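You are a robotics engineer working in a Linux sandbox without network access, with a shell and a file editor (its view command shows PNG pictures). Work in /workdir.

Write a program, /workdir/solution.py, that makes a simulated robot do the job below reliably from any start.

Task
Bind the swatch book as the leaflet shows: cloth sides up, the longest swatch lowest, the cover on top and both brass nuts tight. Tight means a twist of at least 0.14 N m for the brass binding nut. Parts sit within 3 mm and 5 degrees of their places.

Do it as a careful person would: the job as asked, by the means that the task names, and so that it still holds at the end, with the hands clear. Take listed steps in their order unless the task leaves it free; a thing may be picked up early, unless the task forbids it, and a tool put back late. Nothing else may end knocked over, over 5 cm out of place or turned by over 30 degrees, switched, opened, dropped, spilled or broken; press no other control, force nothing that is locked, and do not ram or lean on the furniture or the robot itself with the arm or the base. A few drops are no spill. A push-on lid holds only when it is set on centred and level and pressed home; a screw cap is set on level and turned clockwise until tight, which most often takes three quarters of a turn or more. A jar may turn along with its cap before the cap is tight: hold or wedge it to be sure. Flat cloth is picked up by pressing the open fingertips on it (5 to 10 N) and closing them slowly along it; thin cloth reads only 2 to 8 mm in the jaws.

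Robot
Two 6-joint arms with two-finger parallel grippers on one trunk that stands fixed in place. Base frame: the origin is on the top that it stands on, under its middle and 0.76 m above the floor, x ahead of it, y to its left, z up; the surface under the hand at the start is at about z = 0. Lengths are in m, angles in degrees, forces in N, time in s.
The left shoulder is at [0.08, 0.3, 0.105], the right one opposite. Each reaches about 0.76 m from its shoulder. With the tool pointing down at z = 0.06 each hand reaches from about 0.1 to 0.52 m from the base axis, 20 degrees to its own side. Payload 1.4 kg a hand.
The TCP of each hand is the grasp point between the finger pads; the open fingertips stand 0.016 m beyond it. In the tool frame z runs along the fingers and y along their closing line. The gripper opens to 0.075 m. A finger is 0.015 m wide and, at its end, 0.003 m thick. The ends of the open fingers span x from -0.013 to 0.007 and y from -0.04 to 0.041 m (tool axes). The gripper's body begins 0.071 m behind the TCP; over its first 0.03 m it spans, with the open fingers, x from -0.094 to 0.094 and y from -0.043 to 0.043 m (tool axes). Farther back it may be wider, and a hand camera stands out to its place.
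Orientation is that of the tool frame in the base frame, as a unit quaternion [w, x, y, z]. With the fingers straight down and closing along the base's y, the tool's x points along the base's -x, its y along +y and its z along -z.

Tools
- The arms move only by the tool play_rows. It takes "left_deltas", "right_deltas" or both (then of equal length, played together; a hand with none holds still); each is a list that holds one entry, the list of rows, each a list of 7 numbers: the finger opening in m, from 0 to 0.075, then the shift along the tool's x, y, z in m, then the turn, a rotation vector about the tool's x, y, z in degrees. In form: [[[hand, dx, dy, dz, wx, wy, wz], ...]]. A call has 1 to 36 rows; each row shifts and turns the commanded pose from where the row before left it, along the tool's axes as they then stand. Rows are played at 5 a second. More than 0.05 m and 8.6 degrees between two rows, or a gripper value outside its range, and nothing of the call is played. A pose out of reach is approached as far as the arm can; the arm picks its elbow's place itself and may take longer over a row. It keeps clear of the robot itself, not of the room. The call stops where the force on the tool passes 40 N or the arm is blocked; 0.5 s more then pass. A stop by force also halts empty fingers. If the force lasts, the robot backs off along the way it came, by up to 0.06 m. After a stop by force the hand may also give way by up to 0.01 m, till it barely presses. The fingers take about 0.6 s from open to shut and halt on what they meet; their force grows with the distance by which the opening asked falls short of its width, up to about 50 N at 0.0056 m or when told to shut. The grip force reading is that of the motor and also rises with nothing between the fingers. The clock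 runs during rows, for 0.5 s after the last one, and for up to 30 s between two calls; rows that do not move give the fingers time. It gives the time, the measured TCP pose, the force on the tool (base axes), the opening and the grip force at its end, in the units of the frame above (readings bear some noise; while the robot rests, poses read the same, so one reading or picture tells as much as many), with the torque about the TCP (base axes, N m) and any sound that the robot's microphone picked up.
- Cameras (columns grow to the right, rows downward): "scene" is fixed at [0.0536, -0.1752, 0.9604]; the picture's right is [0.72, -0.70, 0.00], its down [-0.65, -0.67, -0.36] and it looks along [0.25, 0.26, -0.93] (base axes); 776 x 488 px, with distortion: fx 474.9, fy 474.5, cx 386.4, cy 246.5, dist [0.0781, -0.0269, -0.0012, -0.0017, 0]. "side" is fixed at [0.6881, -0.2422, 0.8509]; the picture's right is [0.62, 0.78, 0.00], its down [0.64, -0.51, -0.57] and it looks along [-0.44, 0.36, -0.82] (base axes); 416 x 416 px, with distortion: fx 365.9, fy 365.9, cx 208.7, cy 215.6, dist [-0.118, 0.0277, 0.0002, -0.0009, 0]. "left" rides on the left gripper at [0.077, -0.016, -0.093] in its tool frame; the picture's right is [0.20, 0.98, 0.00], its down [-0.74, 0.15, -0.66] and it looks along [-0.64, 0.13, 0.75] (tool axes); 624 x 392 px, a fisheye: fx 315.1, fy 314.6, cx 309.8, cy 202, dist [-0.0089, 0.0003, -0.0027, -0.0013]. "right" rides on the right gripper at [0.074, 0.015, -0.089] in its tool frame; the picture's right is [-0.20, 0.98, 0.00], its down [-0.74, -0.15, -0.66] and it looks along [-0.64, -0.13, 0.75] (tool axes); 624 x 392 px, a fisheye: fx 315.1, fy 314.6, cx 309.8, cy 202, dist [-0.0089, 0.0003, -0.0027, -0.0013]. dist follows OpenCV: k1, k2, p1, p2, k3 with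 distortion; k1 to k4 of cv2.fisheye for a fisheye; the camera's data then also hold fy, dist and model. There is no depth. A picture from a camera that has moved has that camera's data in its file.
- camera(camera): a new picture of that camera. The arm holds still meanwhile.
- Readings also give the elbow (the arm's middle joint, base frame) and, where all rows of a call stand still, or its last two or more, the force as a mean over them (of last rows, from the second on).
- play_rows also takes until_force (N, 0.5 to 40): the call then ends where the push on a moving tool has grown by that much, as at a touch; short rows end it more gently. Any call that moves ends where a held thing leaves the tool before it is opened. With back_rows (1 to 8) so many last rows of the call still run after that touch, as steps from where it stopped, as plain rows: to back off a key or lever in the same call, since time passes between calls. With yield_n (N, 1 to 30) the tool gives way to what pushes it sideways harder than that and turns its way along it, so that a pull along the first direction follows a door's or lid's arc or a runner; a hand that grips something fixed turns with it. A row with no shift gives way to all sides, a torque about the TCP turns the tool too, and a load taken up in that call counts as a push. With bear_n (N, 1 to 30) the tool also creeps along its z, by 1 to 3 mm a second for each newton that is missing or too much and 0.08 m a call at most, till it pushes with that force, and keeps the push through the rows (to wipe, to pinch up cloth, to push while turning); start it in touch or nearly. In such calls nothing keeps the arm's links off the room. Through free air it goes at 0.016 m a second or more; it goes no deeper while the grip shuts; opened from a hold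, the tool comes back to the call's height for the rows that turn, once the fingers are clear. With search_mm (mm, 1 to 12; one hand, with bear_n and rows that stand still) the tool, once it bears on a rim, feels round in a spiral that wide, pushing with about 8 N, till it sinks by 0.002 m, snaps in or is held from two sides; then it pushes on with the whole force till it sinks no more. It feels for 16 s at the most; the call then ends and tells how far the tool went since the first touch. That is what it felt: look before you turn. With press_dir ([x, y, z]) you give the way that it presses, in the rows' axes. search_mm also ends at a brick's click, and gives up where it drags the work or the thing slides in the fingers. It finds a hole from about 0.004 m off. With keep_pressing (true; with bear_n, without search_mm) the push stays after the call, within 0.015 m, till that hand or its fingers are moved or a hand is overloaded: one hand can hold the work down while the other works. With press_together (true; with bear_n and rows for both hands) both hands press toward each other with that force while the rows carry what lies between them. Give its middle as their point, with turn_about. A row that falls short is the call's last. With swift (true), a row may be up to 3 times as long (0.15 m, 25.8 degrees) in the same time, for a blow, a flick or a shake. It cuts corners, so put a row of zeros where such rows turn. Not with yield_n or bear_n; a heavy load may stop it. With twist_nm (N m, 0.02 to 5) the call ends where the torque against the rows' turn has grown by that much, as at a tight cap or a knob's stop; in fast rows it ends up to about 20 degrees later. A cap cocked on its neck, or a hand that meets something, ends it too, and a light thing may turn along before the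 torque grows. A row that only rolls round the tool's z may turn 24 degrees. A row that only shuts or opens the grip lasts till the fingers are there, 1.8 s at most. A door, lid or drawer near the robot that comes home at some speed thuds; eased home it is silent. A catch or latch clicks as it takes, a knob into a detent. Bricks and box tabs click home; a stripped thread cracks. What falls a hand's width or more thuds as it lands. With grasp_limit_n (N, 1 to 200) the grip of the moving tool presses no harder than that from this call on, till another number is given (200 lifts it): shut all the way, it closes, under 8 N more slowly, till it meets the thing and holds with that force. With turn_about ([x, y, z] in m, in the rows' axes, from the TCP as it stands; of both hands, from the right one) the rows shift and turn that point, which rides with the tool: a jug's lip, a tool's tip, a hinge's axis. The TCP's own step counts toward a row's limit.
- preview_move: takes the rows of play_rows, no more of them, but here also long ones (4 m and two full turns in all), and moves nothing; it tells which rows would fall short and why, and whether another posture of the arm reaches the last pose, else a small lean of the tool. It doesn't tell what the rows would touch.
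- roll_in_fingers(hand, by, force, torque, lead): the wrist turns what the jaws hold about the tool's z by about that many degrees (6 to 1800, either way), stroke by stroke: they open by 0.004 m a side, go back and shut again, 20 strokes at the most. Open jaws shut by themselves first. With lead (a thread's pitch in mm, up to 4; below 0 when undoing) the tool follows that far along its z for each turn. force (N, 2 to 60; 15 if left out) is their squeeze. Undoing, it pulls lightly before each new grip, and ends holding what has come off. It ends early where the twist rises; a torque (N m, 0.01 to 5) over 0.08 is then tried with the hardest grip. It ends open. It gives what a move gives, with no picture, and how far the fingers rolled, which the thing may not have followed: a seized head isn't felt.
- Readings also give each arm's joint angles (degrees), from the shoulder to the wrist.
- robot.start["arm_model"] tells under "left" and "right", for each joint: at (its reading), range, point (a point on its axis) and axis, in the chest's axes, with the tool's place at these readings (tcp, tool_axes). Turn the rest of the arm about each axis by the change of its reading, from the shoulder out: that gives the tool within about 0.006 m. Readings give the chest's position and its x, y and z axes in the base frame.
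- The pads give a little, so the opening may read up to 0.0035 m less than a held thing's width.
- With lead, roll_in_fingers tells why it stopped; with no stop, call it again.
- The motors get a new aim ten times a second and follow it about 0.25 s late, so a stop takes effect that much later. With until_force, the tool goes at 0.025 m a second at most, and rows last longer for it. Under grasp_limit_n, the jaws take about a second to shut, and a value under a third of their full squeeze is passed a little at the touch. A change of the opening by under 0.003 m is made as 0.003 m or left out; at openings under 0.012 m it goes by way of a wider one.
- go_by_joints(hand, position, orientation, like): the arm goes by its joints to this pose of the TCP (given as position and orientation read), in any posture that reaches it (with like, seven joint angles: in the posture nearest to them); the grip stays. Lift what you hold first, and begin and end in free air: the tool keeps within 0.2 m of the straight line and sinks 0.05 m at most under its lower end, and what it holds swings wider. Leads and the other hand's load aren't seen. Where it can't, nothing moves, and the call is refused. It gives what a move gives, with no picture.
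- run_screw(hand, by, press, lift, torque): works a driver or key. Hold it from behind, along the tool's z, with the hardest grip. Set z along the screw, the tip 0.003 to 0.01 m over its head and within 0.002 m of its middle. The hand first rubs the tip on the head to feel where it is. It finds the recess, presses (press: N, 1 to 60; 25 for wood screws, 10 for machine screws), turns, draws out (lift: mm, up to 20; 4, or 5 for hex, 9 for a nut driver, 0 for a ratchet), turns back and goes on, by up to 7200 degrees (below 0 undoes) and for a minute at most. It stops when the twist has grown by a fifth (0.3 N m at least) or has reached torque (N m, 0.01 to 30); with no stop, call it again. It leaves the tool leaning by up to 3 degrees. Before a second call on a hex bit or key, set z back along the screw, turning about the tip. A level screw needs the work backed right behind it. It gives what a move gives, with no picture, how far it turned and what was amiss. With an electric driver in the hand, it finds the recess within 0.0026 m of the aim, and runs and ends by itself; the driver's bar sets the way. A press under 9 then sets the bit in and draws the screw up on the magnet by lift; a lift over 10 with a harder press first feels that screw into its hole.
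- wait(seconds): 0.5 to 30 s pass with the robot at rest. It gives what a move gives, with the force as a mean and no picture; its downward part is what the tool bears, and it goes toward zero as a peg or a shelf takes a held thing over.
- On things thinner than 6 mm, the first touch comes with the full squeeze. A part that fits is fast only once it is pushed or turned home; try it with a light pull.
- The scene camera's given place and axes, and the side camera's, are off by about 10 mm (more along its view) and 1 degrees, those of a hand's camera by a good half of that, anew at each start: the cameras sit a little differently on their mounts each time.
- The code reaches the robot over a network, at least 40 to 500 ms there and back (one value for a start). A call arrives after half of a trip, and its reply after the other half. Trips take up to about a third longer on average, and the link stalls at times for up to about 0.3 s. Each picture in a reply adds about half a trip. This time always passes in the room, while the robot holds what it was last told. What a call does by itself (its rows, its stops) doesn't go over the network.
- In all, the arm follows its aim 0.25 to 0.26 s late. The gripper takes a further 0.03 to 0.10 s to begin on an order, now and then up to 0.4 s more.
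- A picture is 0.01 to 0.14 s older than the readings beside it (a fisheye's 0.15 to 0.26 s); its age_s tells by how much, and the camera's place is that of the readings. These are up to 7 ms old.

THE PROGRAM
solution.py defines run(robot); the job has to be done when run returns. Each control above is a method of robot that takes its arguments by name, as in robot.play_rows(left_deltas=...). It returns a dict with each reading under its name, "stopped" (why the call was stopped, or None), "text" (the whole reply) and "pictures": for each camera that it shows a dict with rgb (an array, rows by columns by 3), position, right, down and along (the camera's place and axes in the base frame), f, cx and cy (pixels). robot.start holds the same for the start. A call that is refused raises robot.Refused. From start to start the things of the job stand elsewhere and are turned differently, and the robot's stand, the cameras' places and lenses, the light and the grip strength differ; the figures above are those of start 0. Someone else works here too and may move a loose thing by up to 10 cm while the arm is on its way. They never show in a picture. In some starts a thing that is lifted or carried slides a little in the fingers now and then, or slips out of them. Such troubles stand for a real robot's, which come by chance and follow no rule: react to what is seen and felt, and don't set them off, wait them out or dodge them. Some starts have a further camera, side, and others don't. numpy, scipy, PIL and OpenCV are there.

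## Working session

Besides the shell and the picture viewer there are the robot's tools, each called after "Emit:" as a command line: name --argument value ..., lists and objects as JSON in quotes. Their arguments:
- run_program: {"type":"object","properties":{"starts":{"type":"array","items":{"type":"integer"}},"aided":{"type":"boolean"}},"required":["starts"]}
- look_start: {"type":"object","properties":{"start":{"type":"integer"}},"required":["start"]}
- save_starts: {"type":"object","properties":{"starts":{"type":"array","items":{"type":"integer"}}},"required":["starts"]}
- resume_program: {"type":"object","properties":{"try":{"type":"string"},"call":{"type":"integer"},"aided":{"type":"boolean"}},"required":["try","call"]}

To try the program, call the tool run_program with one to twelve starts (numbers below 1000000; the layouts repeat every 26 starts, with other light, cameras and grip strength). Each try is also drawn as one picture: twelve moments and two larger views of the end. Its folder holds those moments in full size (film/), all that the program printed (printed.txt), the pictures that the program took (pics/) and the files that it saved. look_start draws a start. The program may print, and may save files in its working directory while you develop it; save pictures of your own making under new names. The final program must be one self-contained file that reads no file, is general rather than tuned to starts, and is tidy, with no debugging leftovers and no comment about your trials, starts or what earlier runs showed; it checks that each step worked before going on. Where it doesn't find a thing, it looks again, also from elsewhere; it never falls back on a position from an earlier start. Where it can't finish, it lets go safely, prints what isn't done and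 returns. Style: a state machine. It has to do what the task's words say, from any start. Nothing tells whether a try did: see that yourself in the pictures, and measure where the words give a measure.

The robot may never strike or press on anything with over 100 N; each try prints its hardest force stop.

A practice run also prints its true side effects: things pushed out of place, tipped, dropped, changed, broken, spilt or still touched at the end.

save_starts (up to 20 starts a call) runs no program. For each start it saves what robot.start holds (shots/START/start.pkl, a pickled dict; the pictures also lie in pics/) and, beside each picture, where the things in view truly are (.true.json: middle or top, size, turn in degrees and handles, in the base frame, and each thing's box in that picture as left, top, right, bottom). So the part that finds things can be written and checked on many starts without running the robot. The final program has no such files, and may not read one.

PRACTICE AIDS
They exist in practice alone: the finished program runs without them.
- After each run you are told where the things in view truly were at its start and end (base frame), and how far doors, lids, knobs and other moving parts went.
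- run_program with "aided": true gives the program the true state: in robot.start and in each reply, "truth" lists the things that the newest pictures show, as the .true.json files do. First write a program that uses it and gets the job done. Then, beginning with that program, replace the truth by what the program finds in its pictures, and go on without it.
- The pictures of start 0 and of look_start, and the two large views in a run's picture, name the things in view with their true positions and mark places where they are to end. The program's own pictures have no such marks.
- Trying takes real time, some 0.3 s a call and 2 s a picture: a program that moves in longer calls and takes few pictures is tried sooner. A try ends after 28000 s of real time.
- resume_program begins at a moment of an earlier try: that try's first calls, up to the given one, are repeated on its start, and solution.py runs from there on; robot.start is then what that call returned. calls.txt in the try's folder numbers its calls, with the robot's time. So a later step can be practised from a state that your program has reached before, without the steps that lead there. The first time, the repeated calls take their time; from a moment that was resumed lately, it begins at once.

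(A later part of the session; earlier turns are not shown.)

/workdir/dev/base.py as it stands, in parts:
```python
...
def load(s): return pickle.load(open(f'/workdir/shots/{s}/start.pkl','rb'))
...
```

```bash
cd /workdir && sed -n 300,600p src/f_binder.py
```

```text
            raise Setback("it is not where it was seen")
        if apart(spot.frame, plan.frame) > 0.04:
            return self.choose
        spot.frame = self.measure(picture, spot.frame, ROUGHLY)
        self.plan = self.plan_for(spot.frame, [arm], self.arms.values())
        nearby = np.linalg.norm(untwist(inverse(self.plan.grip) @ inverse(self.plan.frame) @ arm.tool)[:3]) < 35 * DEG
        return self.grasp if self.plan.arm is arm and nearby else self.approach

    def measure(self, picture, frame, doubt):
        """The part's pose from a near picture; one that lies level also calibrates the arm."""
        part, guess = self.part, inverse(picture.eye) @ frame
        starts = guess, picture.best_shift(part.outline, guess, np.eye(3)[:2], 8 * MM, MM)
        fit = max((picture.fit(part.outline, guess, doubt, 5, start=start) for start in starts), key=lambda fit: fit.score)
        if not part.shows(fit):
            raise Setback("it is no longer under the hand")
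        frame = picture.eye @ fit.in_camera
        level = min(part.levels, key=lambda level: abs(level - frame[2, 3]))
        if abs(level - frame[2, 3]) < 7 * MM and tilt_of(frame) < 7 * DEG:
            if isinstance(part, Plate):
                self.arm.learn(picture, fit, level)
            expected = inverse(picture.eye) @ levelled(frame, level)
            frame = picture.eye @ fit.drawn_to(expected, spread(1, 1, 1, MM), part.size_doubt)
            if abs(level - frame[2, 3]) < 3 * MM and (isinstance(part, Nut) or tilt_of(frame) < 3 * DEG):
                frame = levelled(frame, (level + frame[2, 3]) / 2)
        return frame

    def grasp(self):
        arm, part, plan = self.arm, self.part, self.plan
        arm.glide(shift(z=0.035) @ plan.frame @ plan.grip, shift(z=0.018) @ plan.frame @ plan.grip, hold=2)
        frame = self.measure(arm.look(), plan.frame, spread(DEG, DEG, 4 * MM, 2 * MM))
        arm.glide(shift(z=0.012) @ frame @ plan.grip, frame @ plan.grip, step=4 * MM)
        self.forget(frame)
        arm.set_jaws(0.0, grasp_limit_n=part.squeeze)
        if not self.is_holding():
            raise Setback("the fingers did not close on it")
        self.held = self.first_held = inverse(arm.tool) @ frame
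        if isinstance(part, Plate) and frame[2, 3] > REST_TOP:
            self.rests.append(carry(frame @ shift(part.middle), patch((-0.04, 0.04), 0.042)))
        arm.glide(shift(z=0.01) @ arm.tool, arm.raised(), step=0.015)
        return self.line_up if plan.stopover is None else self.set_down

    def set_down(self):
        """Put the part on a free place of the bench, or else back where it lay, to be taken anew."""
        arm, part = self.arm, self.part
        self.at_book = False
        self.measure_held(arm.look())
        place = self.stopover(arm, upright(self.held, 22 * DEG))
        if place is None:
            place = self.plan.frame
        arm.swing_to(shift(z=0.075) @ place @ inverse(upright(self.held, 22 * DEG)))
        self.measure_held(arm.look())
        self.lower_and_let_go(place, place[2, 3] - part.height)
        arm.glide(arm.raised())
        self.notice(arm.look(), [part.find])
        if all(spot.mismatch(part) > 6 * MM or apart(spot.frame, place) > 0.03 for spot in self.spots):
            self.spots.append(Spot(part.length, place, 0.2))
        return self.choose

    def lower_and_let_go(self, place, floor):
        """Lower the part onto its place, or as near as the fingertips allow above this height."""
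        arm = self.arm
        tool = place @ inverse(upright(self.held, 26 * DEG))
        tool = shift(z=max(0.0, floor - fingertip_height(tool))) @ tool
        arm.glide(blend(tool, arm.tool, 0.25), step=6 * MM, hold=0)
        arm.glide(tool, step=3 * MM)
        arm.set_jaws(self.part.width + 12 * MM)
        self.held = None

    # States: binding it

    def line_up(self):
        """Carry the part to beside its posts, where the camera sees past it, and measure both."""
        arm, part = self.arm, self.part
        picture = self.see_held()
        entry = self.over_posts((0, 0)) @ self.held
        mask = picture.without(carry(inverse(arm.mount) @ self.held, part.body))
        posts = np.array([(HOLES[post] + x, y, z) for post in part.posts for x, y in ((-5 * MM, 0), (5 * MM, 0), (0, -5 * MM), (0, 5 * MM))
                          for z in (POST_TOP - 10 * MM, POST_TOP)])

        def worth(offset):
            eye = beside(offset) @ arm.mount
            in_view = picture.sample(mask, picture.project(carry(inverse(eye) @ self.book(), posts)), cv2.INTER_NEAREST)
            slant = apart(eye, entry) / (eye[2, 3] - POST_TOP)
            return in_view.mean() - 3 * np.hypot(*offset) - 0.2 * slant

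        def beside(offset):
            return entry @ shift(*offset, 14 * MM) @ inverse(self.held)

        offsets = sorted(product(np.arange(-0.06, 0.031, 0.015), np.arange(-0.06, 0.061, 0.01)), key=worth, reverse=True)
        view = beside(next(offset for offset in offsets if arm.reaches(beside(offset), shift(z=0.015) @ beside(offset))))
        arm.swing_to(shift(z=0.015) @ view)
        self.at_book = True
        arm.glide(view, step=8 * MM, hold=2)
        self.see_book(self.see_held(), self.done)
        return self.thread

    def over_posts(self, nudge):
        """The tool's pose at which the part, nudged sideways, just touches the tips of its posts."""
        entry = self.entry(self.arm, self.held)
        if entry is None:
            raise Setback("it has slid too far in the fingers")
        return entry @ shift(*nudge) @ inverse(self.held)

    def is_threaded(self):
        self.see_held()
        bores = carry(self.arm.tool @ self.held, [(x, 0, -self.part.height) for x in self.part.bores])
        return bores[:, 2].max() < POST_TOP - self.part.sink

    def thread(self):
        """Lower the part over the tips of its posts, wiggling it if need be, until they have entered it."""
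        arm = self.arm
        for nudge in NUDGES:
            tool = self.over_posts(nudge)
            arm.glide(shift(z=10 * MM) @ tool, shift(z=4 * MM) @ tool, step=8 * MM)
            self.see_book(self.see_held(), self.done)
            tool = self.over_posts(nudge)
            arm.settle(shift(z=3 * MM) @ tool)
            for points in ([WIGGLE[-1]], WIGGLE):
                arm.glide(*(shift(*point) @ tool for point in points), step=1.7 * MM, hold=2)
                if self.is_threaded():
                    return self.lay_down if isinstance(self.part, Plate) else self.start_nut
            arm.glide(shift(z=12 * MM) @ arm.tool, step=4 * MM)
        raise Setback("it does not go onto the posts")

    def lay_down(self):
        self.lower_and_let_go(self.book() @ self.part.seat, stack_top(self.layers) + 0.5 * MM)
        return self.inspect

    def view_book(self, grip):
        """Draw the open hand back from the book and take a picture of the part's place."""
        arm, part = self.arm, self.part
        arm.jaws = part.gap
        view = view_of(arm, part, self.book() @ part.seat, grip)
        arm.glide(shift(z=max(0.0, view[2, 3] - arm.tool[2, 3])) @ arm.tool, view, hold=2)
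        return arm.look()

    def lies_flat(self, picture):
        """Whether the plate's ends show at its place, and its sides or its holes too."""
        part, guess = self.part, inverse(picture.eye) @ self.book() @ self.part.seat
        starts = guess, picture.best_shift(part.outline, guess, np.eye(3)[:2], 1.5 * MM, 0.5 * MM)
        doubt = spread(0.3 * DEG, 0.7 * DEG, 0.8 * MM, 0.4 * MM)
        fit = max((picture.fit(part.outline, guess, doubt, 3, start=start) for start in starts), key=lambda fit: fit.score)
        error = np.abs(carry(inverse(guess) @ fit.in_camera, part.body) - part.body).max(0)
        return (all(error < (3 * MM, 4 * MM, 2.5 * MM)) and fit.share("spine", "end") > 0.4
                and (fit.share("hole 0", "hole 1") > 0.4 or fit.share("near", "far") > 0.8))

    def inspect(self):
        part = self.part
        picture = self.view_book(self.plan.grip)
        self.see_book(picture, self.done + [part])
        if self.lies_flat(picture):
            return self.tick_off()
        loose = self.notice(picture, [find_plates], stack_top(self.layers) + 5 * MM)
        if self.presses >= 2 or any(spot.mismatch(part) < 6 * MM for spot in loose):
            self.at_book = False
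            raise Setback("it is not in its place")
        return self.press

    def press(self):
        """Push a plate that hangs on the posts down, with a fingertip on either side of them."""
        arm = self.arm
        self.presses += 1
        tool = self.book() @ self.part.seat @ shift(-self.part.middle, 0, 0) @ self.plan.grip
        tool = shift(z=self.part.seat[2, 3] + MM - fingertip_height(tool)) @ tool
        arm.jaws = 32 * MM
        arm.glide(shift(z=POST_TOP - self.part.seat[2, 3] + 15 * MM) @ tool)
        arm.follow(arm.straight(tool, step=4 * MM), until_force=12)
        arm.glide(shift(z=POST_TOP - self.part.seat[2, 3] + 15 * MM) @ tool)
        return self.inspect

    def tick_off(self):
        self.done.append(self.todo.pop(0))
        self.steps = self.setbacks = self.presses = self.turns = 0
        self.at_book = False
        return self.choose

    # States: screwing a nut on

    def turn_nut(self, step, **options):
        """Shut the fingers on the nut and turn it clockwise as far as the wrist goes; tell whether that was stopped."""
        arm, held = self.arm, inverse(self.arm.tool) @ self.nut
        held[1, 3] = 0
        yaws = sweep(arm, self.nut, held)
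        room = wrapped(yaw_of(self.nut) - yaws.mean()) + np.ptp(yaws) / 2 if len(yaws) else 0
        if room < 20 * DEG:
            raise Setback("the arm cannot turn it")
        angles = np.linspace(0, room, int(np.ceil(room / step)) + 1)[1:]
        tools = [self.nut @ flat(0, 0, -0.5 * MM - THREAD_PITCH * angle / (2 * np.pi), -angle) @ inverse(held) for angle in angles]
        arm.jaws, roll = 0.0, arm.joints[-1]
        arm.follow(arm.straight(*tools, angle=step + DEG), 1, **options)
        self.turns += abs(arm.joints[-1] - roll) / (2 * np.pi)
        self.nut = arm.tool @ held
        if not self.is_holding():
            raise Setback("the fingers did not close on it")
        return arm.stopped

    def start_nut(self):
        nut, self.held, self.turns = self.arm.tool @ self.held, None, 0
        self.nut = levelled(nut, nut[2, 3])
        self.turn_nut(8 * DEG, grasp_limit_n=30)
        return self.wind_back

    def wind_back(self):
        """Let go of the nut and turn the wrist back round it."""
        arm, part = self.arm, self.part
        if arm.stopped:
            arm.let_go(part.turning_gap)
        nut = levelled(self.nut, max(self.nut[2, 3], part.seat[2, 3]))
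        grip, yaws = part.turning_grip(arm, nut)
        first = yaws.mean() + wrapped(yaw_of(arm.tool @ inverse(grip)) - yaws.mean())
        steps = np.linspace(first, yaws[0], int(abs(yaws[0] - first) / (18 * DEG)) + 2)
        path = arm.straight(*(flat(*nut[:3, 3], yaw) @ grip for yaw in steps), angle=19 * DEG)
        arm.jaws = part.turning_gap
        if not arm.follow(path, 2, swift=True):
            raise Setback("the open fingers were stopped beside it")
        arm.retrim(path[-1])
        if not self.see_nut(1.2 * MM):
            raise Setback("it is not on its post")
        self.nut = flat(*self.nut[:3, 3], yaw_of(arm.tool @ inverse(grip)))
        return self.run_down if self.turns < THREAD_TURNS - 1 else self.tighten

    def run_down(self):
        """A quick stroke, with a grip so light that it slips rather than forces the thread."""
        self.turn_nut(16 * DEG, grasp_limit_n=self.part.light_squeeze, swift=True)
        return self.wind_back

    def tighten(self):
        """A slow stroke with a firm grip, which ends where the twist has risen enough."""
        if self.turns > 2 * THREAD_TURNS:
            self.turns = THREAD_TURNS - 2
            raise Setback("it does not get tight")
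        return self.check_nut if self.turn_nut(6 * DEG, grasp_limit_n=self.part.squeeze, twist_nm=self.part.twist) else self.wind_back

    def check_nut(self):
        """A tight nut must also be down on the cover."""
        arm, part = self.arm, self.part
        arm.let_go(part.turning_gap)
        if not self.see_nut(10 * MM) or self.nut[2, 3] > part.seat[2, 3] + 3.5 * MM:
            raise Setback("it is stiff, but not down on the cover")
        arm.glide(arm.raised(), step=0.01)
        return self.tick_off()

    def revisit_nut(self):
        """Look whether the nut has stayed on its post, and if so bring the fingers round it again."""
        arm, part = self.arm, self.part
        grip, yaws = part.turning_grip(arm, self.book() @ part.seat)
        arm.jaws = part.turning_gap
        arm.swing_to(shift(z=0.04) @ flat(*(self.book() @ part.seat)[:3, 3], yaws[0]) @ grip)
        if not self.see_nut(10 * MM):
            self.at_book = False
            return self.recover
        tool = flat(*self.nut[:3, 3], yaws[0]) @ grip
        arm.glide(shift(z=0.015) @ tool, tool, step=5 * MM)
        return self.wind_back

    # States: ending

    def recover(self):
        """Get the hand free, and find out where the part is now."""
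        arm = self.arm
        if self.held is not None and self.is_holding():
            arm.glide(arm.raised(), step=8 * MM)
            return self.set_down
        self.held = None
        arm.let_go(self.part.gap)
        arm.glide(arm.raised(), step=8 * MM)
        if not self.arms["left"].jig_sights:
            return self.locate_jig
        if self.at_book:
            return self.inspect if isinstance(self.part, Plate) else self.revisit_nut
        self.notice(arm.look(), [self.part.find])
        return self.choose

    def give_up(self):
        """Put down what the hand holds, and get the hands clear as far as that goes."""
        print("Not done:", ", ".join(part.name for part in self.todo))
        arm = self.arm
        steps = [lambda: arm.let_go(self.part.gap), lambda: arm.glide(arm.raised(), step=8 * MM), self.finish]
        if self.held is not None and self.is_holding():
            steps = [steps[1], self.set_down] + steps
        for step in steps:
            try:
                step()
            except (Setback, self.robot.Refused) as trouble:
                print(f"While letting go: {trouble}")

    def finish(self):
        for arm in self.arms.values():
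            self.park(arm)


def run(robot):
    Binder(robot).run()
```

```bash
cd /workdir && cat src/b_picture.py src/c_find.py
```

```text
# --------------------------------------------------------------------------------------------
# Pictures, and fitting outlines to their edges
# --------------------------------------------------------------------------------------------

def camera_pose(data):
    axes = np.array([data["right"], data["down"], data["along"]]).T
    return pose(Rotation.from_matrix(axes).as_matrix(), data["position"])


@dataclass
class Fit:
    """An outline laid on a picture."""
    in_camera: np.ndarray
    information: np.ndarray
    matched: dict
    visible: dict
    score: float

    def share(self, *names):
        names = names or self.matched
        return sum(self.matched[name] for name in names) / max(1, sum(self.visible[name] for name in names))

    def count(self, *names):
        return sum(self.matched[name] for name in names or self.matched)

    def drawn_to(self, expected, doubt, size_doubt):
        """The pose, moved along the line of sight toward an expected one: size tells distance only roughly."""
        sight = np.r_[0, 0, 0, self.in_camera[:3, 3] @ self.in_camera[:3, :3]]
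        pull = np.linalg.solve(doubt, sight)
        share = pull @ untwist(inverse(expected) @ self.in_camera) / (pull @ sight + size_doubt ** -2)
        return self.in_camera @ twist(-share * sight)


class Picture:
    def __init__(self, data, eye=None):
        self.data = data
        self.eye = camera_pose(data) if eye is None else eye
        colour = cv2.cvtColor(data["rgb"].astype(np.float32) / 255, cv2.COLOR_RGB2Lab)
        self.lab = cv2.GaussianBlur(colour, (0, 0), 0.6)
        self.lens = np.zeros(colour.shape[:2], np.uint8)
        self.lens[2:-2, 2:-2] = 1
        if data.get("model") == "fisheye":
            rows, columns = np.indices(self.lens.shape)
            self.lens[np.hypot(columns - data["cx"], rows - data["cy"]) > 0.98 * data["f"]] = 0
        self.clear = self.lens.copy()

    def project(self, points):
        """Pixels of points that are given in the camera's frame."""
        x, y, z = np.moveaxis(points, -1, 0)
        k = np.r_[self.data.get("dist", ()), np.zeros(5)]
        if self.data.get("model") == "fisheye":
            radius = np.hypot(x, y) + 1e-12
            angle = np.minimum(np.arctan2(radius, z), 1.5)
            scale = angle * np.polyval([k[3], k[2], k[1], k[0], 1], angle ** 2) / radius
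            u, v = x * scale, y * scale
        else:
            x, y = (np.clip(value / np.maximum(z, 1e-6), -1.2, 1.2) for value in (x, y))
            square = x * x + y * y
            scale = np.polyval([k[4], k[1], k[0], 1], square)
            u = x * scale + 2 * k[2] * x * y + k[3] * (square + 2 * x * x)
            v = y * scale + k[2] * (square + 2 * y * y) + 2 * k[3] * x * y
        return np.stack([self.data["f"] * u + self.data["cx"],
                         self.data.get("fy", self.data["f"]) * v + self.data["cy"]], -1)

    def reach(self, in_camera, length):
        """How many pixels this length spans at a thing's place."""
        return max(3.0, self.data["f"] * length / np.linalg.norm(in_camera[:3, 3]))

    @staticmethod
    def sample(image, pixels, method=cv2.INTER_LINEAR):
        grid = np.asarray(pixels, np.float32)
        values = cv2.remap(image, grid.reshape(len(grid), -1, 2), None, method)
        return values.reshape(grid.shape[:-1] + image.shape[2:])

    def without(self, *bodies, mask=None):
        """The mask of usable pixels, less these convex bodies (points in the camera's frame)."""
        mask = (self.clear if mask is None else mask).copy()
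        for body in bodies:
            hull = cv2.convexHull(self.project(body).round().astype(np.int32))
            cv2.fillConvexPoly(mask, hull, 0)
            cv2.polylines(mask, [hull], True, 0, 5)
        return mask

    def directions(self, points, tangents):
        pixels = self.project(points)
        along = self.project(points + 1e-4 * tangents) - pixels
        along /= np.linalg.norm(along, axis=-1, keepdims=True) + 1e-12
        return pixels, along, np.stack([-along[..., 1], along[..., 0]], -1)

    def nearest_edges(self, points, tangents, reach, mask):
        """For each outline point, the best colour edge within `reach` pixels across the outline."""
        pixels, along, across = self.directions(points, tangents)
        steps = np.arange(-reach - 1, reach + 1.01, 0.5)
        grid = pixels[:, None] + steps[None, :, None] * across[:, None]
        profile = sum(self.sample(self.lab, grid + side * along[:, None], cv2.INTER_CUBIC) for side in (-1, 0, 1)) / 3
        slope = np.linalg.norm(profile[:, 2:] - profile[:, :-2], axis=2)
        steps, before, here, after = steps[2:-2], slope[:, :-2], slope[:, 1:-1], slope[:, 2:]
        usable = self.sample(mask, grid[:, 2:-2], cv2.INTER_NEAREST) > 0
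        peaks = usable & (here >= before) & (here >= after) & (here > 1.5)
        score = peaks * np.sqrt(here) * np.exp(-0.5 * (steps / (0.8 * reach)) ** 2)
        best = (np.arange(len(points)), score.argmax(1))
        bend = before[best] - 2 * here[best] + after[best] - 1e-6
        offset = steps[best[1]] + 0.25 * (before[best] - after[best]) / bend
        visible = usable[:, len(steps) // 2]
        return pixels + offset[:, None] * across, across, visible & (score[best] > 0), visible, here[best]

    def fit(self, outline, guess, doubt, reach=6, mask=None, start=None):
        """Refine a thing's pose in the camera's frame; `doubt` is the guess's covariance."""
        mask = self.clear if mask is None else mask
        prior = np.linalg.inv(doubt)
        found = guess if start is None else start
        for width in [wide for wide in (14, 10, 8, 6, 5, 4, 3, 3) if wide <= reach] + [2, 2, 2]:
            runs = outline(inverse(found)[:3, 3])
            points, tangents = np.hsplit(np.vstack(list(runs.values())), 2)
            edges, across, met, visible, strength = self.nearest_edges(
                carry(found, points), tangents @ found[:3, :3].T, width, mask)
            trust = met * strength ** 2 / (strength ** 2 + 9) / (0.5 * width) ** 2
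            for _ in range(3):
                seen = carry(found, points)
                pixels = self.project(seen)
                error = np.sum((pixels - edges) * across, 1)
                pull = np.stack([np.sum((self.project(seen + 1e-6 * axis) - pixels) * across, 1) / 1e-6
                                 for axis in found[:3, :3].T], 1)
                jacobian = np.hstack([np.cross(points, pull), pull])
                weight = trust / (1 + (error / (0.25 * width)) ** 2)
                information = jacobian.T @ (jacobian * weight[:, None])
                gradient = jacobian.T @ (weight * error) + prior @ untwist(inverse(guess) @ found)
                found = found @ twist(-np.linalg.solve(information + prior, gradient))
        names = np.repeat(list(runs), [len(run) for run in runs.values()])
        close = met & (np.abs(error) < 0.8)
        return Fit(found, information, {name: int(close[names == name].sum()) for name in runs},
                   {name: int(visible[names == name].sum()) for name in runs},
                   np.sum(close * strength / (strength + 8)))

    def best_shift(self, outline, guess, axes, extent, step, mask=None):
        """The guess, moved over a grid along two of its axes to where edges support it best."""
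        mask = self.clear if mask is None else mask
        points, tangents = np.hsplit(np.vstack(list(outline(inverse(guess)[:3, 3]).values())), 2)
        steps = np.arange(-extent, extent + step / 2, step)
        offsets = np.stack(np.meshgrid(steps, steps), -1).reshape(-1, 2) @ np.asarray(axes)
        pixels, _, across = self.directions(carry(guess, points + offsets[:, None]), tangents @ guess[:3, :3].T)
        soft = cv2.GaussianBlur(self.lab, (0, 0), 1.0)
        contrast = np.linalg.norm(self.sample(soft, pixels + 1.5 * across) - self.sample(soft, pixels - 1.5 * across), axis=2)
        support = np.where(self.sample(mask, pixels, cv2.INTER_NEAREST) > 0, contrast / (contrast + 8), 0.2)
        return guess @ shift(*offsets[support.sum(1).argmax()])


# --------------------------------------------------------------------------------------------
# Finding things anywhere on the bench
# --------------------------------------------------------------------------------------------

class LevelView:
    """A picture spread out on a level plane, as maps of edge strength for twelve directions."""
    CELL, DIRECTIONS, MARGIN, UNSEEN = 2 * MM, 12, 90, 0.15

    def __init__(self, picture, height):
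        self.height = height
        xs, ys = (np.arange(low, high, self.CELL / 2) for low, high in BENCH)
        grid = np.stack(np.broadcast_arrays(xs[:, None], ys[None, :], height), -1)
        pixels = picture.project(carry(inverse(picture.eye), grid))
        lab = cv2.pyrDown(picture.sample(picture.lab, pixels))
        clear = picture.sample(picture.clear, pixels, cv2.INTER_NEAREST)[::2, ::2]
        clear = cv2.erode(np.ascontiguousarray(clear), np.ones((5, 5), np.uint8))
        left, top, self.columns, self.rows = cv2.boundingRect(clear)
        self.corner = np.array([xs[2 * top], ys[2 * left]])
        window = np.s_[top:top + self.rows, left:left + self.columns]
        by_x, by_y = (slope[window] for slope in np.gradient(lab, axis=(0, 1)))
        angles = np.arange(self.DIRECTIONS) * np.pi / self.DIRECTIONS
        slopes = [np.linalg.norm(by_y * np.cos(angle) - by_x * np.sin(angle), axis=2) for angle in angles]
        self.maps = []
        for index, across in enumerate(slopes):
            edge = np.maximum(across - slopes[index - self.DIRECTIONS // 2], 0)
            edge = np.where(clear[window] > 0, edge / (edge + 2.5), self.UNSEEN)
            self.maps.append(np.pad(edge.astype(np.float32), self.MARGIN, constant_values=self.UNSEEN))

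    def support(self, run, yaw):
        """For each cell, the mean edge strength along a run that is laid there with this yaw."""
        axes = turn(z=yaw)[:2, :2].T
        cells = (run[:, :2] @ axes / self.CELL).round().astype(int) + self.MARGIN
        directions = ((np.arctan2(run[:, 4], run[:, 3]) + yaw) * self.DIRECTIONS / np.pi).round().astype(int)
        total = np.zeros((self.rows, self.columns), np.float32)
        for (row, column), direction in zip(cells, directions % self.DIRECTIONS):
            total += self.maps[direction][row:row + self.rows, column:column + self.columns]
        return total / len(run)

    def search(self, runs, yaws, count):
        """The poses at which all runs of an outline are best supported, the best first."""
        if not self.rows:
            return []
        best, best_yaw = np.zeros((2, self.rows, self.columns), np.float32)
        for yaw in yaws:
            score = np.prod([self.support(run, yaw) for run in runs], axis=0)
            best_yaw[score > best] = yaw
            best = np.maximum(best, score)
        best **= 1 / len(runs)
        peaks = np.argwhere((best >= cv2.dilate(best, np.ones((9, 9), np.uint8))) & (best > 1.8 * self.UNSEEN))
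        peaks = sorted(map(tuple, peaks), key=lambda peak: -best[peak])[:count]
        return [flat(*(self.corner + self.CELL * np.array(peak)), self.height, float(best_yaw[peak])) for peak in peaks]


class Face:
    """The top face of a thing, straightened out of a picture. Its coordinates are millimetres."""

    def __init__(self, picture, in_camera, x_range, y_range):
        self.x, self.y = np.meshgrid(np.arange(*x_range), np.arange(*y_range))
        pixels = picture.project(carry(in_camera, np.stack([self.x, self.y, 0 * self.x], -1) * MM))
        self.lab = cv2.GaussianBlur(picture.sample(picture.lab, pixels), (0, 0), 0.8)
        self.usable = picture.sample(picture.clear, pixels, cv2.INTER_NEAREST) > 0

    def difference(self, region):
        """How far each sample's colour is from the colour of this region."""
        return np.linalg.norm(self.lab - np.median(self.lab[region], axis=0), axis=2)

    def unevenness(self, region):
        """How far this region's colours stray from one colour, or else from a smooth shading."""
        x, y, colours = self.x[region], self.y[region], self.lab[region]
        terms = np.c_[np.ones(len(x)), x, y, x * x, x * y, y * y]
        shading = terms @ np.linalg.lstsq(terms, colours, rcond=None)[0]
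        return min(np.percentile(np.linalg.norm(colours - smooth, axis=1), 80) for smooth in (np.median(colours, axis=0), shading))

    def has_hole(self, x):
        distance = np.hypot(self.x - x / MM, self.y) * MM
        ring = (distance > HOLE_RADIUS + 2.5 * MM) & (distance < HOLE_RADIUS + 5.5 * MM)
        difference = self.difference(ring)
        return difference[distance < 0.7 * HOLE_RADIUS].max() > 1.75 * np.percentile(difference[ring], 75) + 1

    def cloth_end(self, low, high):
        """Where the cloth's colour stops in two lanes beside the middle line; NaN if that is hidden."""
        lanes = (np.abs(self.y[:, 0]) >= low) & (np.abs(self.y[:, 0]) < high)
        usable = self.usable[lanes]
        colours = (self.lab[lanes] * usable[..., None]).sum(0) / (usable.sum(0)[:, None] + 1e-6)
        for index in np.flatnonzero(self.x[0, 4:-9] > 40):
            if usable[:, index + 8].mean() < 0.3:
                break
            change = colours[index + 8] - colours[index]
            shading = colours[index] - colours[index - 8]
            if min(np.linalg.norm(change), np.linalg.norm(change - shading)) > 9:
                steps = np.linalg.norm(np.diff(colours[index + 3:index + 13], axis=0), axis=1)
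                return (self.x[0, index + 3 + steps.argmax()] + 0.5) * MM
        return np.nan


@dataclass(eq=False)
class Spot:
    """A sight of a loose part. A nut's length is 0, that of a plate with a hidden end NaN."""
    length: float
    frame: np.ndarray
    distance: float

    def mismatch(self, part):
        if np.isnan(self.length):
            return 10 * MM if part.length else np.inf
        error = abs(self.length - part.length)
        return error if error < (5.5 * MM if self.distance < 0.28 else 14 * MM) else np.inf

    def footprint(self):
        if self.length == 0:
            return carry(self.frame, Nut.footprint)
        return carry(self.frame, patch((SPINE, SPINE + np.fmin(self.length, LENGTHS[0])), WIDTH / 2))


def find_jig(picture):
    """The best fit of the jig, with the book's back in it, or None."""
    from_above = jig_outline(np.array([JIG_MIDDLE, 0, 1]))
    runs = [run[::2] for name in ("inner", "outer") for run in np.split(from_above[name], (32, 72))]
    fits = []
    for height in (-0.012, 0.009, 0.03):
        for frame in LevelView(picture, height).search(runs, np.arange(0, 180, 3) * DEG, 2):
            for yaw in (0, np.pi):
                guess = inverse(picture.eye) @ frame @ flat(JIG_MIDDLE, 0, -BACK_TOP, yaw) @ shift(-JIG_MIDDLE)
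                fits.append(picture.fit(lambda eye: jig_outline(eye) | posts_outline(BACK_TOP, (0, 1), eye),
                                        guess, ROUGHLY, picture.reach(guess, 3 * MM)))
    fits = [fit for fit in fits if min(fit.share("inner"), fit.share("outer")) > 0.65 and fit.count() > 150
            and max(fit.count("post 0"), fit.count("post 1")) > 24]
    return max(fits, key=Fit.count, default=None)


def find_plates(picture, height):
    hole_end = partial(plate_outline, LENGTHS[-1], with_end=False)
    runs = [run[::2] for run in hole_end(None).values()]
    for frame in LevelView(picture, height).search(runs, np.arange(0, 360, 3) * DEG, 14):
        guess = inverse(picture.eye) @ frame
        fit = picture.fit(hole_end, guess, ROUGHLY, picture.reach(guess, 3 * MM))
        face = Face(picture, fit.in_camera, (-45, 165), (-26, 27))
        cloth = (np.abs(face.x) < 33) & (face.y > -12) & (face.y < 23)
        shares = fit.share("near"), fit.share("far"), fit.share("spine")
        if (min(shares) > 0.3 and np.mean(shares) > 0.62 and face.unevenness(cloth) < 14
                and all(face.has_hole(x) for x in HOLES)):
            end = np.fmin(face.cloth_end(19, 24), face.cloth_end(0, 13) + LABEL)
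            yield Spot(end - SPINE, picture.eye @ fit.in_camera, np.linalg.norm(fit.in_camera[:3, 3]))


def find_nuts(picture, height):
    rim, bore = arc((0, 0, 0), NUT_RADIUS, 24), arc((0, 0, 0), NUT_BORE, 8)
    for frame in LevelView(picture, height).search([*np.split(rim, 3), bore], [0], 8):
        guess = inverse(picture.eye) @ frame
        fit = picture.fit(nut_outline, guess, ROUGHLY, picture.reach(guess, 2 * MM))
        face = Face(picture, fit.in_camera, (-17, 18), (-17, 18))
        radius = np.hypot(face.x, face.y)
        top, around = (radius > 4.5) & (radius < 9), (radius > 13) & (radius < 16)
        lightness = face.lab[..., 0]
        if (fit.share("rim") > 0.84 and fit.share("bore") > 0.45
                and lightness[radius < 2].min() < np.percentile(lightness[top], 25) - 4
                and np.percentile(face.difference(top)[around], 30) > 22):
            yield Spot(0.0, picture.eye @ fit.in_camera, np.linalg.norm(fit.in_camera[:3, 3]))
```

```bash
cd /workdir && cat dev/dbg.py dev/log.py dev/lenient.py dev/plan1.py dev/ed.py build.sh; ls runs | tail -20
```

```text
import pickle, time, sys, os
np.set_printoptions(precision=2, suppress=True, linewidth=200)
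LOG = sys.stdout if os.environ.get('REPLAY') else open('log.txt', 'w', buffering=1)
def say(*a): print(*a, file=LOG)
def show(T): v = untwist(T); return f"[{v[3]*1e3:.1f} {v[4]*1e3:.1f} {v[5]*1e3:.1f} | {np.degrees(v[0]):.1f} {np.degrees(v[1]):.1f} {np.degrees(v[2]):.1f}]"
def where(T): return f"({T[0,3]*1e3:.1f} {T[1,3]*1e3:.1f} {T[2,3]*1e3:.1f} yaw {np.degrees(yaw_of(T)):.1f} tilt {np.degrees(T[0,2]):.1f} {np.degrees(T[1,2]):.1f})"
def shares(f): return ' '.join(f"{k}:{f.matched[k]}/{f.visible[k]}" for k in f.matched)
def overlay(name, picture, *items, k=2):
    im = cv2.resize(picture.data['rgb'][..., ::-1], None, fx=k, fy=k, interpolation=cv2.INTER_CUBIC)
    for (outline, T), col in zip(items, ((0,255,0),(255,0,255),(255,255,0),(0,0,255))*9):
        X = np.vstack(list(outline(inverse(T)[:3,3]).values()))[:, :3]
        for u in picture.project(carry(T, X)):
            x, y = ((u+.5)*k-.5).round().astype(int); im[max(y,0):max(y+2,0), max(x,0):max(x+2,0)] = col
    cv2.imwrite(name+'.jpg', im)
def extra(r):
    return [x for x in r['text'].split('\n') if not any(x.startswith(k) for k in ('t:','left_','right_','chest','taken','left joints','right joints'))]
def true_of(robot, key, camera='left'):
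    r = robot.camera(camera=camera); return [(x['centre'], x['yaw'], x['tilt']) for x in r.get('truth', []) if key in x['name']]


# ---- dev logging
import copy, os
STATES = 'prepare locate_jig survey choose approach grasp set_down line_up thread lay_down inspect press start_nut wind_back run_down tighten check_nut revisit_nut recover give_up finish'.split()
RECORD = None
MOST_SETBACKS = 5
class Proxy:
    def __init__(s, robot, n=0): s.r, s.n, s.start, s.Refused, s.t, s.truth, s.pics, s._p = robot, n, robot.start, robot.Refused, 0, [], 0, 0
    def __getattr__(s, name):
        def call(**k):
            s.n += 1; r = getattr(s.r, name)(**k); s.t = r.get('t', s.t)
            if RECORD: pickle.dump((s.n, name, {a: b for a, b in k.items() if 'deltas' not in a}, {**r, 'pictures': {c: {**p, 'rgb': None} for c, p in r.get('pictures', {}).items()}}), RECORD); RECORD.flush()
            if name == 'camera': s.truth = r.get('truth', [])
            elif name == 'preview_move': s.previews = getattr(s, '_p', 0) + 1; s._p = s.previews
            elif r['stopped'] or [x for x in extra(r) if x.strip()]: say('    !', s.n, name, {a: b for a, b in k.items() if 'deltas' not in a}, ' / '.join(extra(r))[:300])
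            return r
        return call
def checkpoint(B, name):
    robot = B.robot; B.robot = None
    for a in B.arms.values(): a.robot = None; a.reply = {k: v for k, v in a.reply.items() if k not in ('pictures', 'arm_model')}
    os.makedirs('cp', exist_ok=True); pickle.dump((name, B), open(f'cp/{robot.n}.pkl', 'wb'))
    B.robot = robot
    for a in B.arms.values(): a.robot = robot
def wrap(cls, name, before=None, after=None):
    if not hasattr(cls, name): return
    f = getattr(cls, name)
    def g(self, *a, **k):
        if before: before(self, *a)
        try: r = f(self, *a, **k)
        except Setback as e:
            if name in STATES and after is None and before is not clear: say('  SETBACK', e)
            raise
        if after: after(self, r, *a)
        return r
    g.__name__ = name; setattr(cls, name, g)
def enter(name):
    def before(B):
        say(f"{B.robot.t:6.1f} #{B.robot.n} {name} [{len(B.done)}] {B.arm.side}")
        if not os.environ.get('REPLAY'): checkpoint(B, name)
    return before
for n in STATES: wrap(Binder, n, enter(n))
def truly(B):
    out = []
    for x in B.robot.truth:
        if B.todo and (B.part.length and abs(x['size'][0] - B.part.length) < .002 and 'swatch' in x['name'] or not B.part.length and 'binding nut' in x['name']):
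            out.append(f"TRUE({x['centre'][0]*1e3:.0f} {x['centre'][1]*1e3:.0f} {x['centre'][2]*1e3:.0f} yaw {x['yaw']:.0f} tilt {x['tilt']})")
    return ' '.join(out)
def mid(B, T): return where(T @ shift(B.part.middle, 0, -B.part.height / 2))
LAST = {}
wrap(Picture, 'fit', None, lambda p, r, *a: LAST.setdefault('fits', []).append(r) if len(LAST.get('fits', [])) < 500 else None)
def clear(*a): LAST['fits'] = []
def best(): return max(LAST['fits'], key=lambda f: f.score)
wrap(Binder, 'notice', None, lambda B, r, *a: say('    seen', ' '.join(f"{s.length*1e3:.0f}@({s.frame[0,3]*1e3:.0f},{s.frame[1,3]*1e3:.0f},{s.frame[2,3]*1e3:.0f},{np.degrees(yaw_of(s.frame)):.0f})" for s in r)))
wrap(Binder, 'plan_for', None, lambda B, r, *a: say('    plan', r.arm.side, where(r.frame), 'SR'[int(r.grip[0,0] > 0)], round(np.degrees(np.arcsin(-r.grip[2,0]))), '' if r.stopover is None else 'via ' + where(r.stopover)))
wrap(Binder, 'measure', clear, lambda B, r, *a: say('    measure', mid(B, r), shares(best()), truly(B)))
wrap(Binder, 'measure_held', clear, lambda B, r, p: say('    held', '' if r else 'NOT SEEN', show(B.plan.grip @ B.held @ shift(B.part.middle) @ shift(-B.part.middle)), 'at', show(inverse(B.book() @ B.part.seat) @ B.arm.tool @ B.held), shares(best()), f"op {B.arm.opening*1e3:.1f}", truly(B)))
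wrap(Binder, 'see_book', clear, lambda B, r, *a: say('    book', where(B.arm.jig), 'back', show(B.back), shares(LAST['fits'][0]), '|', shares(LAST['fits'][1]) if len(LAST['fits']) in (2, 4) else '', '|', shares(max(LAST['fits'][-2:], key=lambda f: f.score)), truly_back(B)))
def truly_back(B): return ' '.join(f"BACK({x['centre'][0]*1e3:.0f} {x['centre'][1]*1e3:.0f} yaw {x['yaw']:.0f})" for x in B.robot.truth if 'book back' in x['name'])
wrap(Arm, 'settle', None, lambda A, r, goal, *a: say('    settled', show(inverse(goal) @ A.tool), 'trim', np.degrees(A.trim)))
_tick = Binder.tick_off
def tick(B):
    say('    DONE', B.part.name); return _tick(B)
Binder.tick_off = tick
wrap(Binder, 'lies_flat', clear, lambda B, r, p: say('    flat', r, shares(best()), show(inverse(B.book() @ B.part.seat) @ p.eye @ best().in_camera), truly(B)))
def turned(B, r, *a):
    A = B.arm; say('    turned', r, f'{B.turns:.2f}', where(inverse(B.book() @ B.part.seat) @ B.nut), f'j6 {np.degrees(A.joints[5]):.0f}', 'F', A.force, 'M', A.reply[f'{A.side}_wrist_torque'], f'op {A.opening*1e3:.1f}', A.reply[f'{A.side}_grip_force'])
wrap(Binder, 'turn_nut', None, turned)
wrap(Binder, 'see_nut', clear, lambda B, r, *a: say('    nut', r, where(inverse(B.book() @ B.part.seat) @ B.nut), 'in hand', (inverse(B.arm.tool) @ B.nut)[:3, 3] * 1e3, shares(best()), truly(B)))
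import types
_m = sys.modules['sol'] = types.ModuleType('sol')
for _n in 'Binder Arm Plate Nut Plan Spot Fit Picture plate_outline'.split():
    globals()[_n].__module__ = 'sol'; setattr(_m, _n, globals()[_n])
RESUME = None
def run(robot):
    global RECORD
    if not os.environ.get('REPLAY'):
        RECORD = open('replies.pkl', 'wb'); pickle.dump((0, 'start', {}, robot.start), RECORD)
    if RESUME:
        name, B = pickle.load(open(RESUME, 'rb')); B.robot = Proxy(robot, int(os.path.basename(RESUME)[:-4]))
        for a in B.arms.values(): a.robot = B.robot
        B.prepare = getattr(B, name)
        _cp = checkpoint
        def first():
            del B.prepare; return getattr(B, name)
        B.prepare = first
    else: B = Binder(Proxy(robot))
    B.run(); say('END', B.robot.t, B.robot.n, 'previews', B.robot._p, 'todo', len(B.todo))
_flat = Binder.lies_flat
Binder.lies_flat = lambda B, p: _flat(B, p) or any(abs(x['size'][0] - B.part.length) < .002 and 'swatch' in x['name'] and abs(x['centre'][2] + .002 - B.part.seat[2,3]) < .0016 and abs(x['centre'][0] - .28) < .005 for x in B.robot.truth)
import sys,pickle,time; sys.path.insert(0,'/workdir/dev')
from lib import *
from base import load, truth
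S=np.array([[0,63,-58,70],[-21,-15,-58,119],[94,-20,-108,73],[-38,13,-57,121],[96,-23,-70,61]])*MM
class R:
    Refused=KeyError; n=0
    def preview_move(s,**k):
        s.n+=1; (key,(rows,)),=k.items(); a=s.B.arms[key[:-7]]; T=a.command; m=(1,1 if a.side=='left' else -1,1)
        for r in rows:
            T=T@twist(np.r_[np.radians(r[4:]),r[1:4]]); C=carry(T,S[:,:3]*m)-[*a.points[0,:2],0]; C[:,2]=np.maximum(C[:,2]-.106,0)
            if (np.linalg.norm(C,axis=1)<S[:,3]+.002).any(): return {'text':'body'}
        return {'text':'ok'}
order='blue beige green yellow red grey teal orange cover'.split()
for s in map(int,sys.argv[1:]):
    T=truth(s); r=R(); r.start=load(s); B=r.B=Binder(r); t0=time.time()
    f=find_jig(p:=Picture(r.start['pictures']['scene'])); jy=(p.eye@f.in_camera)[1,3]-JIG_MIDDLE if f else .11
    jy={25:.01,11:.11}.get(s, .19 if s in (17,18,23) else .06 if jy<.1 else .16)
    for a in B.arms.values(): a.first_jig=flat(.28,jy+JIG_MIDDLE,0,-90*DEG); a.joints=PARKED.copy(); a.command=a.chain(PARKED)[0]
    P=[]
    for n in order:
        x=[x for x in T if (n+' canvas' in x['name'] or n=='cover' and 'book cover' in x['name'])]
        P.append(Spot(x[0]['size'][0],flat(*x[0]['centre'][:2],.017,x[0]['yaw']*DEG)@shift(-x[0]['size'][0]/2-SPINE),.2) if x else None)
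    P+=[Spot(0.0,flat(*x['centre'][:2],.014,0),.2) for x in T if 'binding nut' in x['name']]
    B.spots=[x for x in P if x]; out=[]
    for sp in P:
        if sp:
            try:
                pl=B.plan_for(sp.frame,B.arms.values()); g=pl.grip
                if sp.length:
                    o=pl.arm.side[0]+'SR'[int(g[0,0]>0)]+f"{np.degrees(np.arcsin(-g[2,0])):.0f}".replace('-0','0'); B.rests.append(carry(sp.frame@shift(B.part.middle),patch((-.04,.04),.042)))
                    off=(g@shift(z=FINGERTIP))[0,3]-B.part.middle
                    if abs(off)>.001: o+=f"@{off*1e3:.0f}"
                else: o=pl.arm.side[0]+f"{np.degrees(yaw_of(pl.frame)):.0f}p{np.degrees(np.arcsin(-g[2,0])):.0f}/{len(sweep(pl.arm,B.book(pl.arm)@B.part.seat,inverse(g)))}"
                if pl.stopover is not None: o+=f">{pl.stopover[0,3]:.2f},{pl.stopover[1,3]:.2f},{np.degrees(yaw_of(pl.stopover)):.0f}"
            except Setback as e: o='X'
            B.spots=[x for x in B.spots if x is not sp]
        else: o='?'
        out.append(o.ljust(4)); B.tick_off()
    print('%2d %.2f'%(s,jy),'|'.join(out),f"{time.time()-t0:.0f}s pv{r.n}",flush=True)
def sub(path, old, new, count=1):
    s=open(path).read(); assert s.count(old)==count,(path,old,s.count(old)); open(path,'w').write(s.replace(old,new))
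A,P,C,D,E_,F,L='src/a_head.py','src/b_picture.py','src/c_find.py','src/d_arm.py','src/e_parts.py','src/f_binder.py','dev/log.py'
def between(path, start, end, new):
    s=open(path).read(); i=s.index(start); j=s.index(end,i+1); open(path,'w').write(s[:i]+new+s[j:])
#!/bin/bash
cd /workdir; cat src/*.py > dev/lib.py; cat dev/lib.py "$@" > solution.py; python3 -m py_compile solution.py && wc -l solution.py
012_start0
012_start1
012_start18
012_start2
012_start25
012_start4
013_start4
014_start4
015_start0
015_start1
015_start12
015_start18
015_start2
015_start21
015_start24
015_start25
015_start4
015_start5
015_start7
015_start9
```

```bash
cd /workdir && for s in 24 9 12; do echo == $s; grep -n -m3 -B4 "meet" runs/015_start$s/log.txt | cut -c1-260 | head -14; done; python3 - <<'E'
import pickle
f=open('runs/015_start4/replies.pkl','rb'); seen=set()
while True:
    try: n,name,k,r=pickle.load(f)
    except EOFError: break
    if name=='preview_move':
        import re
        t=re.sub(r'[-\d.]+','#',r['text'])[:300]
        if t not in seen: seen.add(t); print(n,list(r.keys()),r['text'][:400])
E
```

```text
== 24
13-    measure (251.8 -125.4 15.1 yaw -91.2 tilt 0.0 0.0) spine:18/18 near:50/50 far:50/50 hole 0:18/20 hole 1:17/20 end:14/14 TRUE(263 -118 15 yaw -91 tilt 0)
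14-    plan left (252.9 -74.9 17.1 yaw -91.2 tilt 0.0 0.0) S 8 
15-  49.8 #21 grasp [0] left
16-    measure (250.1 -125.4 15.0 yaw -91.2 tilt 0.0 0.0) spine:0/0 near:41/42 far:43/46 hole 0:0/0 hole 1:18/20 end:12/14 TRUE(263 -118 15 yaw -91 tilt 0)
17:    ! 26 play_rows {} left hand out of reach, approached as far as the arm can: row 6 (row 6: the arm would meet the other arm; short by 0.01 m and 0.0 degrees)
18-  SETBACK the left arm was stopped: None
19-  57.7 #26 recover [0] left
20:    ! 27 play_rows {} left hand out of reach, approached as far as the arm can: row 1 (row 1: the arm would meet the other arm; short by 0.004 m and 0.0 degrees)
21-  SETBACK the left arm was stopped: None
22-  58.5 #27 recover [0] left
23:    ! 28 play_rows {} left hand out of reach, approached as far as the arm can: row 1 (row 1: the arm would meet the other arm; short by 0.004 m and 0.0 degrees)
== 9
54-    measure (155.2 159.5 3.1 yaw -119.9 tilt 0.0 0.0) spine:18/18 near:47/47 far:47/47 hole 0:8/20 hole 1:15/20 end:13/14 TRUE(151 159 2 yaw -120 tilt 0)
55-    plan right (177.6 198.5 5.1 yaw -119.9 tilt 0.0 0.0) R 8 
56- 176.1 #105 grasp [1] right
57-    measure (157.2 159.5 1.8 yaw -120.2 tilt 0.0 0.0) spine:18/18 near:45/45 far:47/47 hole 0:20/20 hole 1:20/20 end:7/7 TRUE(151 159 2 yaw -120 tilt 0)
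58:    ! 110 play_rows {} right hand out of reach, approached as far as the arm can: row 6 (row 6: the arm would meet the other arm; short by 0.012 m and 2.0 degrees)
59-  SETBACK the right arm was stopped: None
60- 184.7 #110 recover [1] right
61:    ! 111 play_rows {} right hand out of reach, approached as far as the arm can: row 1 (row 1: the arm would meet the other arm; short by 0.003 m and 0.0 degrees)
62-  SETBACK the right arm was stopped: None
63- 185.4 #111 recover [1] right
64:    ! 112 play_rows {} right hand out of reach, approached as far as the arm can: row 1 (row 1: the arm would meet the other arm; short by 0.005 m and 0.0 degrees)
== 12
92- 236.4 #143 grasp [3] right
93-    measure (188.5 -254.9 15.0 yaw -72.2 tilt 0.0 0.0) spine:18/18 near:41/41 far:41/41 hole 0:15/20 hole 1:19/20 end:11/14 TRUE(195 -257 15 yaw -72 tilt 0)
94- 247.0 #148 line_up [3] right
95-    held  [-0.7 0.2 1.3 | 0.3 -0.1 -0.3] at [338.2 -94.8 63.5 | 0.2 -0.1 17.8] spine:18/18 near:25/25 far:31/31 hole 0:16/20 hole 1:20/20 end:14/14 op 54.6 TRUE(197 -256 89 yaw -72 tilt 0)
96:    ! 150 play_rows {} right hand out of reach, approached as far as the arm can: row 16 (row 16: the arm would meet the other arm; short by 0.013 m and 1.0 degrees)
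97-  SETBACK the right arm was stopped on its way: None
98- 251.9 #150 recover [3] right
99- 253.2 #151 set_down [3] right
100-    held  [-0.6 0.3 1.4 | 0.3 -0.2 -0.3] at [-35.1 -43.2 69.8 | -0.2 -0.5 0.5] spine:18/18 near:25/25 far:31/31 hole 0:15/20 hole 1:20/20 end:14/14 op 54.6 TRUE(239 115 95 yaw -90 tilt 0)
101:    ! 154 play_rows {} right hand out of reach, approached as far as the arm can: row 1 (row 1: the arm would meet the other arm; short by 0.013 m and 0.0 degrees)
102-  SETBACK the right arm was stopped on its way: None
103- 256.2 #154 recover [3] right
104- 257.4 #155 set_down [3] right
105-    held  [-0.6 0.3 1.4 | 0.3 -0.1 -0.3] at [-35.8 -44.0 69.6 | -0.2 -0.5 0.5] spine:18/18 near:25/25 far:31/31 hole 0:16/20 hole 1:19/20 end:14/14 op 54.6 TRUE(238 115 94 yaw -89 tilt 0)
49 ['stopped', 'text', 'left hand would fall short', 'truth', 'pictures'] left hand would fall short: row 7, 8, 9 (row 7: the arm would meet the robot's body; short by 0.054 m and 0.0 degrees; no clear posture reaches the last pose from here)
59 ['stopped', 'text', 'left hand would fall short', 'truth', 'pictures'] left hand would fall short: row 7, 8, 9 (row 7: the arm would meet the robot's body; short by 0.033 m and 0.0 degrees; no clear posture reaches the last pose from here; it does with the tool turned by [-1.0, 15.0, 0.0] degrees about the base axes)
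60 ['stopped', 'text', 'left hand would fall short', 'truth', 'pictures'] left hand would fall short: row 6, 7, 8 (row 6: the arm would meet the robot's body; short by 0.079 m and 1.0 degrees; another posture of the arm reaches the last pose)
83 ['stopped', 'text', 'left hand would fall short', 'truth', 'pictures'] left hand would fall short: row 6 (row 6: the arm would meet the robot's body; short by 0.011 m and 0.0 degrees; another posture of the arm reaches the last pose)
```

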